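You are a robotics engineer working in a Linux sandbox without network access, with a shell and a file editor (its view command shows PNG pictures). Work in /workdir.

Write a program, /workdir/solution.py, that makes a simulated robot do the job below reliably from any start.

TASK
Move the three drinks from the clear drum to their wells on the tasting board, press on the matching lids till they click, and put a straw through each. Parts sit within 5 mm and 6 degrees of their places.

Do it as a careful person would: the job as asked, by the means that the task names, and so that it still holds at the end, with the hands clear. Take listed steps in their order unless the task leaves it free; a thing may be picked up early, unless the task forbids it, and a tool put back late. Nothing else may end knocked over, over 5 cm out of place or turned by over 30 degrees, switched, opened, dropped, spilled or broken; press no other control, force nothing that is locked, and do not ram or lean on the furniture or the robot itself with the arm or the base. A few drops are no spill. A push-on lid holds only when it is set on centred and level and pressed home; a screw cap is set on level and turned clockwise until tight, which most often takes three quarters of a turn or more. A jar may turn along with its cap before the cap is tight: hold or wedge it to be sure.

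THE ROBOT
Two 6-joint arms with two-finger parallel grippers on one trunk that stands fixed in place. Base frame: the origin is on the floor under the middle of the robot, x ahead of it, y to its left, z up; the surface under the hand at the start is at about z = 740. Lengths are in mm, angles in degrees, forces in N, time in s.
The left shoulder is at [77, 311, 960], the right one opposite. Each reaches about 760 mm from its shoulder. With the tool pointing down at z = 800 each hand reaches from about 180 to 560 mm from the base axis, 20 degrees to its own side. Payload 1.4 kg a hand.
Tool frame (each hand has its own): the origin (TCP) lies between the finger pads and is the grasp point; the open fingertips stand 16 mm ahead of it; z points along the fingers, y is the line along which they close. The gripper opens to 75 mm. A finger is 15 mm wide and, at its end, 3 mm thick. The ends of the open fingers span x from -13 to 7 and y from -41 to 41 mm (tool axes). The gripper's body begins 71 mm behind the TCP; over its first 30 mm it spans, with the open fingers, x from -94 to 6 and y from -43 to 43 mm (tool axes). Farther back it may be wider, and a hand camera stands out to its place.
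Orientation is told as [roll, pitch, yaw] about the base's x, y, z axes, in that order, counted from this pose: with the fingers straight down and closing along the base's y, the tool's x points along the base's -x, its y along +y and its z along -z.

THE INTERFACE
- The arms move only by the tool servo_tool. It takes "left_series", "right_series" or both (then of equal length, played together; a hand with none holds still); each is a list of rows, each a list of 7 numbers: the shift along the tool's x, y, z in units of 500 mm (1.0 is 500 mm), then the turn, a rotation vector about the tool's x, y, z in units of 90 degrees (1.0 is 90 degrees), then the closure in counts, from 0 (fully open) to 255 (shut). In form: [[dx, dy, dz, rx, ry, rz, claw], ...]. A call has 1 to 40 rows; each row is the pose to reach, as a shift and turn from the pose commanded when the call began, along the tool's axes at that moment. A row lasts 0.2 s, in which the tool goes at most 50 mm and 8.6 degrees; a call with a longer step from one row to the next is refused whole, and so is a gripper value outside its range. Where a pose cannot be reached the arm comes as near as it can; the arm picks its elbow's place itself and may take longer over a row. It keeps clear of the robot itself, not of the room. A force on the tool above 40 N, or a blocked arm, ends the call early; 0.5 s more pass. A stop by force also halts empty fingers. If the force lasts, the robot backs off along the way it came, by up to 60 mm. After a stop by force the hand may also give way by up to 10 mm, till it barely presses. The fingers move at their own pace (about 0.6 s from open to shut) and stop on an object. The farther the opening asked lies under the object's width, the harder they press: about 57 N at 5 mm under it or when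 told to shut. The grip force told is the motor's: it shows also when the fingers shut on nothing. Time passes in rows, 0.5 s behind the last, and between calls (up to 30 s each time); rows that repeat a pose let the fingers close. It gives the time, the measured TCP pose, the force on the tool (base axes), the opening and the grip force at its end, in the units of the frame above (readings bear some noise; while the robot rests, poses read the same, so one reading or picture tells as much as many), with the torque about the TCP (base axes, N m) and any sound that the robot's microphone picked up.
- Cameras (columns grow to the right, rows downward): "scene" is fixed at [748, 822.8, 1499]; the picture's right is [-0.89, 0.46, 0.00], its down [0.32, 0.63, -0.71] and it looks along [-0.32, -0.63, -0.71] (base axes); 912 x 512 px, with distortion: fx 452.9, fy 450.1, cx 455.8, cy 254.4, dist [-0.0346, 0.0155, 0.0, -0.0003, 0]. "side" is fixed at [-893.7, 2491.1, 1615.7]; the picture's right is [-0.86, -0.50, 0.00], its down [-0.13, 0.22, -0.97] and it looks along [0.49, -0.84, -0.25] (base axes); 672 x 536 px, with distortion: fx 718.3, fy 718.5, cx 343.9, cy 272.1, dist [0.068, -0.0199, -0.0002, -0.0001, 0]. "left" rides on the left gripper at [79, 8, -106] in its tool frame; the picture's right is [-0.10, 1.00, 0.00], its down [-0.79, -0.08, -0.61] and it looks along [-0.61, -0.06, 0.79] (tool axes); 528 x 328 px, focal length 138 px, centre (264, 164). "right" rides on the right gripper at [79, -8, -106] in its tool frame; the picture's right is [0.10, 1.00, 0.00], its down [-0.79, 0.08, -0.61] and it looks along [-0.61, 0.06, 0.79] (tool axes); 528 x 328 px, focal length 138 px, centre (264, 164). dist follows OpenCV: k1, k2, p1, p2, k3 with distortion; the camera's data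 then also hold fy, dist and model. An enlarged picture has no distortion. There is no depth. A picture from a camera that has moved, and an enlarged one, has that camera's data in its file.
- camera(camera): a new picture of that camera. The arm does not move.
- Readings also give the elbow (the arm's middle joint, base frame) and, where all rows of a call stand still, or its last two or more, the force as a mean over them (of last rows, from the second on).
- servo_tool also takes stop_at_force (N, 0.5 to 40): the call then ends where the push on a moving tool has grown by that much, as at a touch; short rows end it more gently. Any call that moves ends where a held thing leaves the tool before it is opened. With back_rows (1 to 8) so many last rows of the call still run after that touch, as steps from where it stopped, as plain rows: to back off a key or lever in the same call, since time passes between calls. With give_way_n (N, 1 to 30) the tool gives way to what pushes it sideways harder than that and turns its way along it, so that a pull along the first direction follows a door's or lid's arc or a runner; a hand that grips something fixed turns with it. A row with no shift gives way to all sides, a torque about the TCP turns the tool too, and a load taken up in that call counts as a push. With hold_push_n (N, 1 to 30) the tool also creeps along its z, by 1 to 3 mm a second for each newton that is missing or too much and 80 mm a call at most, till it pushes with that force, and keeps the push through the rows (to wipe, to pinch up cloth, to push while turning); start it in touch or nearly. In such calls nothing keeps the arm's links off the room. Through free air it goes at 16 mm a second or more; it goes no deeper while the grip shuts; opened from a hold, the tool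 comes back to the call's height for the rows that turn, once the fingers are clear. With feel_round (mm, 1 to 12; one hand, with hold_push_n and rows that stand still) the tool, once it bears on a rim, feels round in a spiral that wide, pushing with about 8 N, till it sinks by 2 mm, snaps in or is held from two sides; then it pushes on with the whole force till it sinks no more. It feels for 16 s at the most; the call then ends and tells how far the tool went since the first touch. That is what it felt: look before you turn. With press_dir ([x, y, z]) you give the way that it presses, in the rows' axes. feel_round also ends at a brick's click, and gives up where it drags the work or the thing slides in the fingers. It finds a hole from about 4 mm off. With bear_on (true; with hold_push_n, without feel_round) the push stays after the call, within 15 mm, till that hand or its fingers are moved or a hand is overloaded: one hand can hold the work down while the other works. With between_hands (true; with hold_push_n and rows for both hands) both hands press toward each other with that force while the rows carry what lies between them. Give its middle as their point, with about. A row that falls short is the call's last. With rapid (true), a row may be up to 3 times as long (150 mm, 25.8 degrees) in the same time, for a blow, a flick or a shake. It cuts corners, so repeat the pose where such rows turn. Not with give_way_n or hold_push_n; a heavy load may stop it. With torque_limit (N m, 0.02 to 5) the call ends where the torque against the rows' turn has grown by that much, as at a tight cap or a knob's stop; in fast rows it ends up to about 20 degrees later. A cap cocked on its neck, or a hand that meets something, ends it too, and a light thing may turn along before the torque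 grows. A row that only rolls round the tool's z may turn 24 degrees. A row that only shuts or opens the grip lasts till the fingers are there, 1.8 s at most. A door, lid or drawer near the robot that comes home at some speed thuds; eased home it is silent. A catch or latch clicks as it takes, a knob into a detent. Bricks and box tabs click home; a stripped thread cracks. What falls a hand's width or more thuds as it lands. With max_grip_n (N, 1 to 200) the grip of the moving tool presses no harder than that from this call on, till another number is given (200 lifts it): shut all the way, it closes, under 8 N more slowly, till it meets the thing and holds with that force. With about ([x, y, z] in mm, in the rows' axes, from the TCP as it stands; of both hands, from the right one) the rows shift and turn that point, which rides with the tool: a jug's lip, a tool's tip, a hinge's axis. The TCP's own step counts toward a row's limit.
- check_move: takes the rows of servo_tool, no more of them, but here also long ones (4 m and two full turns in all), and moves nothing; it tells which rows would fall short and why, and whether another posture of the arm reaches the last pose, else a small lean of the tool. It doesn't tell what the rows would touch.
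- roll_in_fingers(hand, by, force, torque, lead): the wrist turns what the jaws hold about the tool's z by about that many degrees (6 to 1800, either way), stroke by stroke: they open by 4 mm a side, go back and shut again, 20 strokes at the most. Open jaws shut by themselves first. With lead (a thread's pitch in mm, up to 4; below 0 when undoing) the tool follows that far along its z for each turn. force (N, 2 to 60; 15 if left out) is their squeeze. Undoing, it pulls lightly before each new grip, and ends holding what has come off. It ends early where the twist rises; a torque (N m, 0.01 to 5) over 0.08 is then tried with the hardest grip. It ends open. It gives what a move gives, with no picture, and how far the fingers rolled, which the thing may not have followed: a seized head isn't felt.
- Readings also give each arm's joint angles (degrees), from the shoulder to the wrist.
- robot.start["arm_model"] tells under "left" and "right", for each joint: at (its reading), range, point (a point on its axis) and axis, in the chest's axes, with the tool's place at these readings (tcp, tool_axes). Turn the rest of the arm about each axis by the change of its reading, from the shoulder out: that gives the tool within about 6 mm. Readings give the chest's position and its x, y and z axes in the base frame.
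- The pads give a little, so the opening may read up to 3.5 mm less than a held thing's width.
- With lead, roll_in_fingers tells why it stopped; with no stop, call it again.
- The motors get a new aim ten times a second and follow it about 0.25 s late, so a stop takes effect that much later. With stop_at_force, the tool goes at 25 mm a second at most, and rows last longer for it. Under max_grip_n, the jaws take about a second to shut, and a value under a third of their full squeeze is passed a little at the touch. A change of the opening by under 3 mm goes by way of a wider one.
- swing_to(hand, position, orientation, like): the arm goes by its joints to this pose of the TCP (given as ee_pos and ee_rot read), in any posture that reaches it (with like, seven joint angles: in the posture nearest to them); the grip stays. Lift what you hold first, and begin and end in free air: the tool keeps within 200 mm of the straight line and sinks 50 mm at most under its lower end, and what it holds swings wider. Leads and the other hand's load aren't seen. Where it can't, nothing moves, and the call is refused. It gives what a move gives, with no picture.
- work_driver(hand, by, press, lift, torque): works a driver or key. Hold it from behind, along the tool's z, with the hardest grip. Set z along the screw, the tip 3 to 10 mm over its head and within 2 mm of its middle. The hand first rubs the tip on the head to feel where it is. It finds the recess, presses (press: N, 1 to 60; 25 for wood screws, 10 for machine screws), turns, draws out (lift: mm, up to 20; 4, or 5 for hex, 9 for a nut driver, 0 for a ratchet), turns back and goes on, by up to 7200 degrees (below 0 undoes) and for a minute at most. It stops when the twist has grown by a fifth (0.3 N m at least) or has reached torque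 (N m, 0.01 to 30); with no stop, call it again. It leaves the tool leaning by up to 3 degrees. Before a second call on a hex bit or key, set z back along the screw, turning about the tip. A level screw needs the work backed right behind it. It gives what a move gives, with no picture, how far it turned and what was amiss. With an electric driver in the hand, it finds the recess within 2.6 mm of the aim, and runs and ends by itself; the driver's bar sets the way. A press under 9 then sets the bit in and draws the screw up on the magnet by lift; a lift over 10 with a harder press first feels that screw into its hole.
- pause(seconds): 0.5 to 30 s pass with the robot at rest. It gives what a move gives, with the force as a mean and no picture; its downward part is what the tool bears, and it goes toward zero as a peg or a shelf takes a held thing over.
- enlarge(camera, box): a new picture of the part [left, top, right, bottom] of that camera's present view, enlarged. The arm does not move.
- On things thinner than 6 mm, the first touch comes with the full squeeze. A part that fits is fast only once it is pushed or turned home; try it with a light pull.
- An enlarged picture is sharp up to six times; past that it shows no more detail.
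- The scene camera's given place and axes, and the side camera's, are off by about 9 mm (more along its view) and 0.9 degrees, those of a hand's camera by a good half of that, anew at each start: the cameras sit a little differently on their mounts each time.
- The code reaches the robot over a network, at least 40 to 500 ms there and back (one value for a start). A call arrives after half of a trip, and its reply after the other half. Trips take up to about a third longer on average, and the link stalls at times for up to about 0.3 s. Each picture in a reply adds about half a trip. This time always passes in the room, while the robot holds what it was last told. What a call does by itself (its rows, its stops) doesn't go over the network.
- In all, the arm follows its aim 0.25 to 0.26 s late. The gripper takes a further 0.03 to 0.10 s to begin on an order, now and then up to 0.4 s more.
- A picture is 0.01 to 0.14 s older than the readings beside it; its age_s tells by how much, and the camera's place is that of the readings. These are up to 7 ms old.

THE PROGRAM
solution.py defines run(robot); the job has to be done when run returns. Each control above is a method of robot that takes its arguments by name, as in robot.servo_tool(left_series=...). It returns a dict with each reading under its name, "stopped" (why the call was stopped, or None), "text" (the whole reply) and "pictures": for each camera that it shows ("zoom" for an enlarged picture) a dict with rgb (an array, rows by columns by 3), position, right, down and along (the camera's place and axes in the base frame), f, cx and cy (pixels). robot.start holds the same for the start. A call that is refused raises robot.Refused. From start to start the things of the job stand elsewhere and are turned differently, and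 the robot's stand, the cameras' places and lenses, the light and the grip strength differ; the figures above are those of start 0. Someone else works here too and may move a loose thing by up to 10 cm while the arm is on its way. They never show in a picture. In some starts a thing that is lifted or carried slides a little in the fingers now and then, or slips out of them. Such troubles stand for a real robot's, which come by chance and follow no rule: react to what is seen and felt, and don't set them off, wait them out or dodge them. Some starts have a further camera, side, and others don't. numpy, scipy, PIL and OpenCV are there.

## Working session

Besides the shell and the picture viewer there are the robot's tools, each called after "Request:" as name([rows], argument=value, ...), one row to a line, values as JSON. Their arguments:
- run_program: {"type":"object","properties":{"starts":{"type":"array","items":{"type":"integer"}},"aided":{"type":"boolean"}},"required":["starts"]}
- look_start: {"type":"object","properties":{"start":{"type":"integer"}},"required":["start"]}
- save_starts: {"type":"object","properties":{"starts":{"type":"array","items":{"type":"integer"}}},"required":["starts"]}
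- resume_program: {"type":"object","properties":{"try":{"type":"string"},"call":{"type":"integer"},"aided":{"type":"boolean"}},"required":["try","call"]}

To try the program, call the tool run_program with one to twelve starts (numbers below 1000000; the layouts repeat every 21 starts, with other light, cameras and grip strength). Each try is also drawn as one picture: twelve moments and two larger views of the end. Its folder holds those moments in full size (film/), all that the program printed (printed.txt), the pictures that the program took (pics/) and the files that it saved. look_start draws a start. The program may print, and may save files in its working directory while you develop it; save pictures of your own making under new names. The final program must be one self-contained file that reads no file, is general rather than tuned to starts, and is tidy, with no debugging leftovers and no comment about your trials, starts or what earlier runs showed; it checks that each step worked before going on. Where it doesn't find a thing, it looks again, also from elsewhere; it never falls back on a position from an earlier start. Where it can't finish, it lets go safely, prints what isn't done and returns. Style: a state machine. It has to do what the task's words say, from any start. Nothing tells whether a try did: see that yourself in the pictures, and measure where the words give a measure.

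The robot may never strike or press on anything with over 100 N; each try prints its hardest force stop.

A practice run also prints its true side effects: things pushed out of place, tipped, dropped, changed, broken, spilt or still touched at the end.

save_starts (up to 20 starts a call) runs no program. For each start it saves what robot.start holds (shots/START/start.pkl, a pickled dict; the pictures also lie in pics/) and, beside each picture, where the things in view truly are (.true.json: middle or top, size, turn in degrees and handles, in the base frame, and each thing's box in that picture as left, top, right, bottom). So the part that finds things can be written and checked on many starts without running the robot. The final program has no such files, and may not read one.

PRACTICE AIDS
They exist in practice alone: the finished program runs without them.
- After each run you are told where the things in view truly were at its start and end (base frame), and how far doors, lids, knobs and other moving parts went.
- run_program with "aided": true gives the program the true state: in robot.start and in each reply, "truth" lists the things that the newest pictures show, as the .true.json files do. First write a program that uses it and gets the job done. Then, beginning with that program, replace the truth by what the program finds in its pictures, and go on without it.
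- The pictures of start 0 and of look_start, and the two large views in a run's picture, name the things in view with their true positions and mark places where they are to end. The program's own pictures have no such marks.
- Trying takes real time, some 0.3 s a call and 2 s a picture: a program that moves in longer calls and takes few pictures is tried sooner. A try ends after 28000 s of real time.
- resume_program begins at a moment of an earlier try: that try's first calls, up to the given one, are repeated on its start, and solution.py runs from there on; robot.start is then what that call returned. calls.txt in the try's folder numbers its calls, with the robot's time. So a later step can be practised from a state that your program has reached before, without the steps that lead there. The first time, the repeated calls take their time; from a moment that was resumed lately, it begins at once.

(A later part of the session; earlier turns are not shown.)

Request:
run_program(starts=[12617,12638,12603,12624,12600,12601,12607,12609,12610,12613,12616,12620])

```text
start 12617: the program ran to its end; ended at 746 s after 447 calls; force stops 0; side effects: none; picture: runs/042_start12617/film.png
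truly, at the start (base frame, mm): tasting board middle [550.0, -225.0, 755.0], turned -131.0 degrees; cola taster cup middle [557.0, 4.0, 783.0], turned -120.0 degrees; black steel straw middle [385.0, -364.0, 816.0], turned -135.0 degrees; orange taster cup middle [744.0, -44.0, 797.0], turned 135.0 degrees; black steel straw middle [354.0, -396.0, 816.0], turned -135.0 degrees; lime taster cup middle [701.0, 38.0, 797.0], turned -138.0 degrees; black steel straw middle [322.0, -428.0, 816.0], turned -135.0 degrees; red taster lid middle [444.0, -448.0, 750.0], turned -71.0 degrees; orange taster lid middle [452.0, -94.0, 750.0], turned 142.0 degrees; green taster lid middle [226.0, -389.0, 750.0], turned -109.0 degrees; tasting leaflet middle [727.0, -392.0, 873.0], turned -133.0 degrees
truly, at the end (base frame, mm): tasting board middle [550.0, -225.0, 755.0], turned -131.0 degrees; cola taster cup middle [611.0, -168.0, 791.0], turned -138.0 degrees; black steel straw middle [555.0, -230.0, 822.0], turned -116.0 degrees; orange taster cup middle [555.0, -231.0, 791.0], turned 118.0 degrees; black steel straw middle [611.0, -168.0, 822.0], turned -90.0 degrees; lime taster cup middle [499.0, -294.0, 791.0], turned 167.0 degrees; black steel straw middle [499.0, -294.0, 822.0], turned -107.0 degrees; red taster lid middle [611.0, -168.0, 839.0], turned -74.0 degrees; orange taster lid middle [555.0, -231.0, 839.0], turned 122.0 degrees; green taster lid middle [499.0, -294.0, 839.0], turned -25.0 degrees
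Done: three drinks in their wells, with lids and straws.

start 12638: the program ran to its end; ended at 641 s after 458 calls; force stops 0; side effects: none; picture: runs/042_start12638/film.png
truly, at the start (base frame, mm): tasting board middle [550.0, -225.0, 755.0], turned -131.0 degrees; cola taster cup middle [557.0, 4.0, 783.0], turned -120.0 degrees; black steel straw middle [385.0, -364.0, 816.0], turned -135.0 degrees; orange taster cup middle [744.0, -44.0, 797.0], turned 135.0 degrees; black steel straw middle [354.0, -396.0, 816.0], turned -135.0 degrees; lime taster cup middle [701.0, 38.0, 797.0], turned -138.0 degrees; black steel straw middle [322.0, -428.0, 816.0], turned -135.0 degrees; red taster lid middle [444.0, -448.0, 750.0], turned -71.0 degrees; orange taster lid middle [452.0, -94.0, 750.0], turned 142.0 degrees; green taster lid middle [226.0, -389.0, 750.0], turned -109.0 degrees; tasting leaflet middle [727.0, -392.0, 873.0], turned -133.0 degrees
truly, at the end (base frame, mm): tasting board middle [550.0, -225.0, 755.0], turned -131.0 degrees; cola taster cup middle [613.0, -168.0, 791.0], turned -139.0 degrees; black steel straw middle [555.0, -230.0, 822.0], turned -116.0 degrees; orange taster cup middle [555.0, -231.0, 791.0], turned 121.0 degrees; black steel straw middle [612.0, -168.0, 822.0], turned -90.0 degrees; lime taster cup middle [500.0, -295.0, 791.0], turned 166.0 degrees; black steel straw middle [499.0, -295.0, 822.0], turned -107.0 degrees; red taster lid middle [613.0, -168.0, 839.0], turned -75.0 degrees; orange taster lid middle [555.0, -231.0, 839.0], turned 122.0 degrees; green taster lid middle [500.0, -295.0, 839.0], turned -26.0 degrees
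Done: three drinks in their wells, with lids and straws.

start 12603: the program ran to its end; ended at 669 s after 544 calls; force stops 0; side effects: none; picture: runs/042_start12603/film.png
truly, at the start (base frame, mm): tasting board middle [576.0, -283.0, 755.0], turned 42.0 degrees; cola taster cup middle [761.0, 95.0, 797.0], turned 123.0 degrees; black steel straw middle [385.0, -364.0, 816.0], turned -135.0 degrees; orange taster cup middle [537.0, 37.0, 783.0], turned 12.0 degrees; black steel straw middle [354.0, -396.0, 816.0], turned -135.0 degrees; lime taster cup middle [491.0, -47.0, 783.0], turned 125.0 degrees; black steel straw middle [322.0, -428.0, 816.0], turned -135.0 degrees; red taster lid middle [274.0, -379.0, 750.0], turned -108.0 degrees; orange taster lid middle [382.0, -285.0, 750.0], turned 135.0 degrees; green taster lid middle [229.0, -493.0, 750.0], turned -71.0 degrees
truly, at the end (base frame, mm): tasting board middle [575.0, -283.0, 755.0], turned 42.0 degrees; cola taster cup middle [505.0, -333.0, 791.0], turned 60.0 degrees; black steel straw middle [506.0, -332.0, 822.0], turned -128.0 degrees; orange taster cup middle [568.0, -276.0, 791.0], turned -20.0 degrees; black steel straw middle [568.0, -275.0, 822.0], turned -113.0 degrees; lime taster cup middle [632.0, -220.0, 791.0], turned 102.0 degrees; black steel straw middle [632.0, -221.0, 822.0], turned -100.0 degrees; red taster lid middle [505.0, -333.0, 839.0], turned -25.0 degrees; orange taster lid middle [568.0, -276.0, 839.0], turned 174.0 degrees; green taster lid middle [632.0, -220.0, 839.0], turned 26.0 degrees
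Done: three drinks in their wells, with lids and straws.

start 12624: the program ran to its end; ended at 687 s after 671 calls; force stops 0; side effects: none; picture: runs/042_start12624/film.png
truly, at the start (base frame, mm): tasting board middle [576.0, -283.0, 755.0], turned 42.0 degrees; cola taster cup middle [761.0, 95.0, 797.0], turned 123.0 degrees; black steel straw middle [385.0, -364.0, 816.0], turned -135.0 degrees; orange taster cup middle [537.0, 37.0, 783.0], turned 12.0 degrees; black steel straw middle [354.0, -396.0, 816.0], turned -135.0 degrees; lime taster cup middle [491.0, -47.0, 783.0], turned 125.0 degrees; black steel straw middle [322.0, -428.0, 816.0], turned -135.0 degrees; red taster lid middle [274.0, -379.0, 750.0], turned -108.0 degrees; orange taster lid middle [382.0, -285.0, 750.0], turned 135.0 degrees; green taster lid middle [229.0, -493.0, 750.0], turned -71.0 degrees
truly, at the end (base frame, mm): tasting board middle [575.0, -283.0, 755.0], turned 42.0 degrees; cola taster cup middle [505.0, -333.0, 791.0], turned 58.0 degrees; black steel straw middle [506.0, -333.0, 822.0], turned -128.0 degrees; orange taster cup middle [568.0, -277.0, 791.0], turned -21.0 degrees; black steel straw middle [632.0, -220.0, 822.0], turned -107.0 degrees; lime taster cup middle [631.0, -220.0, 791.0], turned 103.0 degrees; black steel straw middle [568.0, -276.0, 822.0], turned -105.0 degrees; red taster lid middle [505.0, -333.0, 839.0], turned -24.0 degrees; orange taster lid middle [568.0, -277.0, 839.0], turned 174.0 degrees; green taster lid middle [631.0, -220.0, 839.0], turned -46.0 degrees
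Done: three drinks in their wells, with lids and straws.

start 12600: the program ran to its end; ended at 593 s after 462 calls; force stops 0; side effects: none; picture: runs/042_start12600/film.png
truly, at the start (base frame, mm): tasting board middle [508.0, 176.0, 755.0], turned -178.0 degrees; cola taster cup middle [309.0, 227.0, 783.0], turned 50.0 degrees; black steel straw middle [480.0, -85.0, 816.0], turned -90.0 degrees; orange taster cup middle [521.0, 579.0, 783.0], turned -58.0 degrees; black steel straw middle [480.0, -130.0, 816.0], turned -90.0 degrees; lime taster cup middle [435.0, 405.0, 797.0], turned 63.0 degrees; black steel straw middle [480.0, -175.0, 816.0], turned -90.0 degrees; red taster lid middle [470.0, -240.0, 750.0], turned -49.0 degrees; orange taster lid middle [414.0, -45.0, 750.0], turned 154.0 degrees; green taster lid middle [363.0, -150.0, 750.0], turned -88.0 degrees
truly, at the end (base frame, mm): tasting board middle [508.0, 176.0, 755.0], turned -178.0 degrees; cola taster cup middle [592.0, 170.0, 791.0], turned 66.0 degrees; black steel straw middle [592.0, 171.0, 822.0], turned -61.0 degrees; orange taster cup middle [507.0, 168.0, 791.0], turned -131.0 degrees; black steel straw middle [506.0, 168.0, 822.0], turned -61.0 degrees; lime taster cup middle [422.0, 164.0, 791.0], turned 26.0 degrees; black steel straw middle [422.0, 164.0, 822.0], turned -54.0 degrees; red taster lid middle [592.0, 170.0, 839.0], turned -33.0 degrees; orange taster lid middle [507.0, 168.0, 839.0], turned 169.0 degrees; green taster lid middle [422.0, 164.0, 839.0], turned -55.0 degrees
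Done: three drinks in their wells, with lids and straws.

start 12601: the program ran to its end; ended at 637 s after 464 calls; force stops 0; side effects: none; picture: runs/042_start12601/film.png
truly, at the start (base frame, mm): tasting board middle [462.0, 239.0, 755.0], turned -164.0 degrees; cola taster cup middle [514.0, 494.0, 797.0], turned -126.0 degrees; black steel straw middle [480.0, -35.0, 816.0], turned -90.0 degrees; orange taster cup middle [318.0, 388.0, 783.0], turned -30.0 degrees; black steel straw middle [480.0, -80.0, 816.0], turned -90.0 degrees; lime taster cup middle [395.0, 537.0, 797.0], turned 21.0 degrees; black steel straw middle [480.0, -125.0, 816.0], turned -90.0 degrees; red taster lid middle [673.0, -58.0, 750.0], turned -156.0 degrees; orange taster lid middle [399.0, 10.0, 750.0], turned 93.0 degrees; green taster lid middle [376.0, -106.0, 750.0], turned -82.0 degrees
truly, at the end (base frame, mm): tasting board middle [462.0, 239.0, 755.0], turned -164.0 degrees; cola taster cup middle [546.0, 256.0, 791.0], turned -141.0 degrees; black steel straw middle [545.0, 255.0, 822.0], turned -55.0 degrees; orange taster cup middle [464.0, 231.0, 791.0], turned -60.0 degrees; black steel straw middle [464.0, 231.0, 822.0], turned -57.0 degrees; lime taster cup middle [383.0, 207.0, 791.0], turned -29.0 degrees; black steel straw middle [382.0, 207.0, 822.0], turned -61.0 degrees; red taster lid middle [546.0, 256.0, 839.0], turned -114.0 degrees; orange taster lid middle [464.0, 231.0, 839.0], turned 123.0 degrees; green taster lid middle [383.0, 207.0, 839.0], turned -45.0 degrees
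Done: three drinks in their wells, with lids and straws.

start 12607: the program ran to its end; ended at 580 s after 388 calls; force stops 0; side effects: none; picture: runs/042_start12607/film.png
truly, at the start (base frame, mm): tasting board middle [419.0, 39.0, 755.0], turned -84.0 degrees; cola taster cup middle [386.0, 410.0, 797.0], turned 88.0 degrees; black steel straw middle [430.0, -135.0, 816.0], turned -90.0 degrees; orange taster cup middle [416.0, 542.0, 783.0], turned -112.0 degrees; black steel straw middle [430.0, -180.0, 816.0], turned -90.0 degrees; lime taster cup middle [317.0, 231.0, 783.0], turned 75.0 degrees; black steel straw middle [430.0, -225.0, 816.0], turned -90.0 degrees; red taster lid middle [326.0, -310.0, 750.0], turned 3.0 degrees; orange taster lid middle [272.0, 41.0, 750.0], turned -8.0 degrees; green taster lid middle [528.0, -170.0, 750.0], turned 153.0 degrees
truly, at the end (base frame, mm): tasting board middle [419.0, 39.0, 755.0], turned -84.0 degrees; cola taster cup middle [418.0, 124.0, 791.0], turned 42.0 degrees; black steel straw middle [418.0, 125.0, 822.0], turned -67.0 degrees; orange taster cup middle [427.0, 41.0, 791.0], turned 112.0 degrees; black steel straw middle [427.0, 42.0, 822.0], turned -65.0 degrees; lime taster cup middle [436.0, -44.0, 791.0], turned 60.0 degrees; black steel straw middle [435.0, -44.0, 822.0], turned -67.0 degrees; red taster lid middle [418.0, 124.0, 839.0], turned 81.0 degrees; orange taster lid middle [427.0, 41.0, 839.0], turned -23.0 degrees; green taster lid middle [436.0, -44.0, 839.0], turned 132.0 degrees
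Done: three drinks in their wells, with lids and straws.

start 12609: the program ran to its end; ended at 731 s after 433 calls; force stops 0; side effects: none; picture: runs/042_start12609/film.png
truly, at the start (base frame, mm): tasting board middle [442.0, 128.0, 755.0], turned 152.0 degrees; cola taster cup middle [413.0, 301.0, 797.0], turned -9.0 degrees; black steel straw middle [480.0, -135.0, 816.0], turned -90.0 degrees; orange taster cup middle [571.0, 298.0, 783.0], turned 77.0 degrees; black steel straw middle [480.0, -180.0, 816.0], turned -90.0 degrees; lime taster cup middle [312.0, 314.0, 783.0], turned -24.0 degrees; black steel straw middle [480.0, -225.0, 816.0], turned -90.0 degrees; red taster lid middle [408.0, -342.0, 750.0], turned -122.0 degrees; orange taster lid middle [568.0, -228.0, 750.0], turned 48.0 degrees; green taster lid middle [537.0, -45.0, 750.0], turned -50.0 degrees
truly, at the end (base frame, mm): tasting board middle [442.0, 128.0, 755.0], turned 152.0 degrees; cola taster cup middle [514.0, 81.0, 791.0], turned -11.0 degrees; black steel straw middle [515.0, 81.0, 822.0], turned -70.0 degrees; orange taster cup middle [437.0, 120.0, 791.0], turned 90.0 degrees; black steel straw middle [363.0, 158.0, 822.0], turned -48.0 degrees; lime taster cup middle [363.0, 159.0, 791.0], turned -65.0 degrees; black steel straw middle [437.0, 119.0, 822.0], turned -55.0 degrees; red taster lid middle [514.0, 81.0, 839.0], turned -76.0 degrees; orange taster lid middle [437.0, 120.0, 839.0], turned 74.0 degrees; green taster lid middle [363.0, 159.0, 839.0], turned -9.0 degrees
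Done: three drinks in their wells, with lids and straws.

start 12610: the program ran to its end; ended at 691 s after 437 calls; force stops 0; side effects: none; picture: runs/042_start12610/film.png
truly, at the start (base frame, mm): tasting board middle [370.0, 31.0, 755.0], turned 179.0 degrees; cola taster cup middle [211.0, 248.0, 783.0], turned -43.0 degrees; black steel straw middle [380.0, -135.0, 816.0], turned -90.0 degrees; orange taster cup middle [477.0, 292.0, 783.0], turned -39.0 degrees; black steel straw middle [380.0, -180.0, 816.0], turned -90.0 degrees; lime taster cup middle [337.0, 449.0, 797.0], turned -40.0 degrees; black steel straw middle [380.0, -225.0, 816.0], turned -90.0 degrees; red taster lid middle [297.0, -368.0, 750.0], turned -34.0 degrees; orange taster lid middle [279.0, -130.0, 750.0], turned 27.0 degrees; green taster lid middle [451.0, -178.0, 750.0], turned -93.0 degrees; tasting leaflet middle [664.0, 139.0, 873.0], turned -88.0 degrees
truly, at the end (base frame, mm): tasting board middle [370.0, 31.0, 755.0], turned 179.0 degrees; cola taster cup middle [454.0, 18.0, 791.0], turned -99.0 degrees; black steel straw middle [453.0, 18.0, 822.0], turned -72.0 degrees; orange taster cup middle [370.0, 21.0, 791.0], turned -41.0 degrees; black steel straw middle [284.0, 25.0, 822.0], turned -52.0 degrees; lime taster cup middle [284.0, 24.0, 791.0], turned -132.0 degrees; black steel straw middle [370.0, 22.0, 822.0], turned -57.0 degrees; red taster lid middle [454.0, 18.0, 839.0], turned 61.0 degrees; orange taster lid middle [370.0, 21.0, 839.0], turned 22.0 degrees; green taster lid middle [284.0, 24.0, 839.0], turned -43.0 degrees
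grasp: the green lid is not where it should be
Done: three drinks in their wells, with lids and straws.

start 12613: the program ran to its end; ended at 611 s after 461 calls; force stops 0; side effects: none; picture: runs/042_start12613/film.png
truly, at the start (base frame, mm): tasting board middle [560.0, 191.0, 755.0], turned -12.0 degrees; cola taster cup middle [369.0, 225.0, 783.0], turned 88.0 degrees; black steel straw middle [530.0, -135.0, 816.0], turned -90.0 degrees; orange taster cup middle [471.0, 469.0, 797.0], turned -90.0 degrees; black steel straw middle [530.0, -180.0, 816.0], turned -90.0 degrees; lime taster cup middle [356.0, 448.0, 783.0], turned -158.0 degrees; black steel straw middle [530.0, -225.0, 816.0], turned -90.0 degrees; red taster lid middle [565.0, -16.0, 750.0], turned -98.0 degrees; orange taster lid middle [450.0, -296.0, 750.0], turned -62.0 degrees; green taster lid middle [454.0, 24.0, 750.0], turned -111.0 degrees
truly, at the end (base frame, mm): tasting board middle [560.0, 191.0, 755.0], turned -12.0 degrees; cola taster cup middle [477.0, 217.0, 791.0], turned 129.0 degrees; black steel straw middle [645.0, 182.0, 822.0], turned -32.0 degrees; orange taster cup middle [561.0, 199.0, 791.0], turned -164.0 degrees; black steel straw middle [562.0, 198.0, 822.0], turned -69.0 degrees; lime taster cup middle [644.0, 182.0, 791.0], turned -171.0 degrees; black steel straw middle [476.0, 216.0, 822.0], turned -49.0 degrees; red taster lid middle [477.0, 217.0, 839.0], turned -77.0 degrees; orange taster lid middle [561.0, 199.0, 839.0], turned -2.0 degrees; green taster lid middle [644.0, 182.0, 839.0], turned -87.0 degrees
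Done: three drinks in their wells, with lids and straws.

start 12616: the program ran to its end; ended at 762 s after 466 calls; force stops 0; side effects: none; picture: runs/042_start12616/film.png
truly, at the start (base frame, mm): tasting board middle [313.0, 112.0, 755.0], turned -168.0 degrees; cola taster cup middle [358.0, 254.0, 797.0], turned 95.0 degrees; black steel straw middle [380.0, -185.0, 816.0], turned -90.0 degrees; orange taster cup middle [425.0, 372.0, 797.0], turned 74.0 degrees; black steel straw middle [380.0, -230.0, 816.0], turned -90.0 degrees; lime taster cup middle [255.0, 316.0, 797.0], turned 145.0 degrees; black steel straw middle [380.0, -275.0, 816.0], turned -90.0 degrees; red taster lid middle [283.0, -345.0, 750.0], turned -57.0 degrees; orange taster lid middle [391.0, -31.0, 750.0], turned 150.0 degrees; green taster lid middle [245.0, -110.0, 750.0], turned 166.0 degrees; tasting leaflet middle [611.0, 56.0, 873.0], turned -96.0 degrees
truly, at the end (base frame, mm): tasting board middle [313.0, 113.0, 755.0], turned -168.0 degrees; cola taster cup middle [397.0, 121.0, 791.0], turned 137.0 degrees; black steel straw middle [231.0, 87.0, 822.0], turned -42.0 degrees; orange taster cup middle [314.0, 105.0, 791.0], turned 10.0 degrees; black steel straw middle [313.0, 104.0, 822.0], turned -44.0 degrees; lime taster cup middle [232.0, 86.0, 791.0], turned 114.0 degrees; black steel straw middle [398.0, 121.0, 822.0], turned -44.0 degrees; red taster lid middle [397.0, 121.0, 839.0], turned 58.0 degrees; orange taster lid middle [314.0, 105.0, 839.0], turned 169.0 degrees; green taster lid middle [232.0, 86.0, 839.0], turned -168.0 degrees
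Done: three drinks in their wells, with lids and straws.

start 12620: the program ran to its end; ended at 704 s after 501 calls; force stops 0; side effects: none; picture: runs/042_start12620/film.png
truly, at the start (base frame, mm): tasting board middle [476.0, 152.0, 755.0], turned 178.0 degrees; cola taster cup middle [297.0, 285.0, 783.0], turned -14.0 degrees; black steel straw middle [480.0, -85.0, 816.0], turned -90.0 degrees; orange taster cup middle [521.0, 569.0, 784.0], turned 140.0 degrees; black steel straw middle [480.0, -130.0, 816.0], turned -90.0 degrees; lime taster cup middle [380.0, 466.0, 797.0], turned 101.0 degrees; black steel straw middle [480.0, -175.0, 816.0], turned -90.0 degrees; red taster lid middle [398.0, -215.0, 750.0], turned -114.0 degrees; orange taster lid middle [542.0, -87.0, 750.0], turned 170.0 degrees; green taster lid middle [370.0, -13.0, 750.0], turned 17.0 degrees
truly, at the end (base frame, mm): tasting board middle [476.0, 152.0, 755.0], turned 178.0 degrees; cola taster cup middle [560.0, 142.0, 791.0], turned -15.0 degrees; black steel straw middle [560.0, 142.0, 822.0], turned -65.0 degrees; orange taster cup middle [475.0, 144.0, 791.0], turned 118.0 degrees; black steel straw middle [474.0, 145.0, 822.0], turned -65.0 degrees; lime taster cup middle [390.0, 147.0, 791.0], turned 48.0 degrees; black steel straw middle [390.0, 147.0, 822.0], turned -52.0 degrees; red taster lid middle [560.0, 142.0, 839.0], turned -63.0 degrees; orange taster lid middle [475.0, 144.0, 839.0], turned -92.0 degrees; green taster lid middle [390.0, 147.0, 839.0], turned 37.0 degrees
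Done: three drinks in their wells, with lids and straws.
```

```bash
cd /workdir && md5sum solution.py dev/final2.py && wc -l solution.py && python3 -m py_compile solution.py && echo ok && ls runs | tail -14 && cat runs/042_start12610/printed.txt
```

```text
291115acda79e6340d93fff4b2b9e1c1  solution.py
291115acda79e6340d93fff4b2b9e1c1  dev/final2.py
1615 solution.py
ok
040_start10517
041_start10517
042_start12600
042_start12601
042_start12603
042_start12607
042_start12609
042_start12610
042_start12613
042_start12616
042_start12617
042_start12620
042_start12624
042_start12638
grasp: the green lid is not where it should be
Done: three drinks in their wells, with lids and straws.
```

View /workdir/runs/042_start12610/film.png

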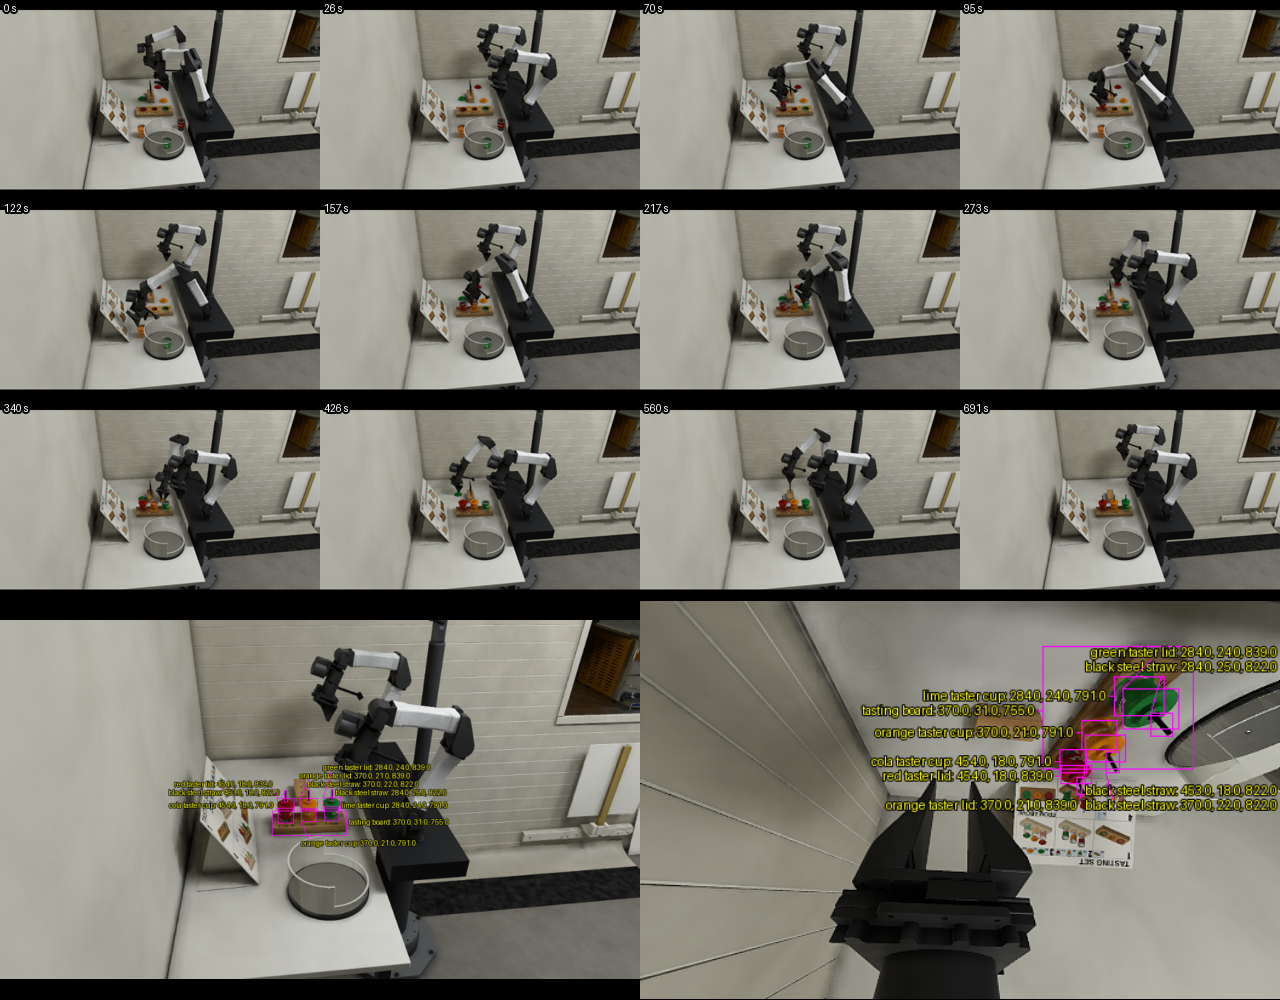

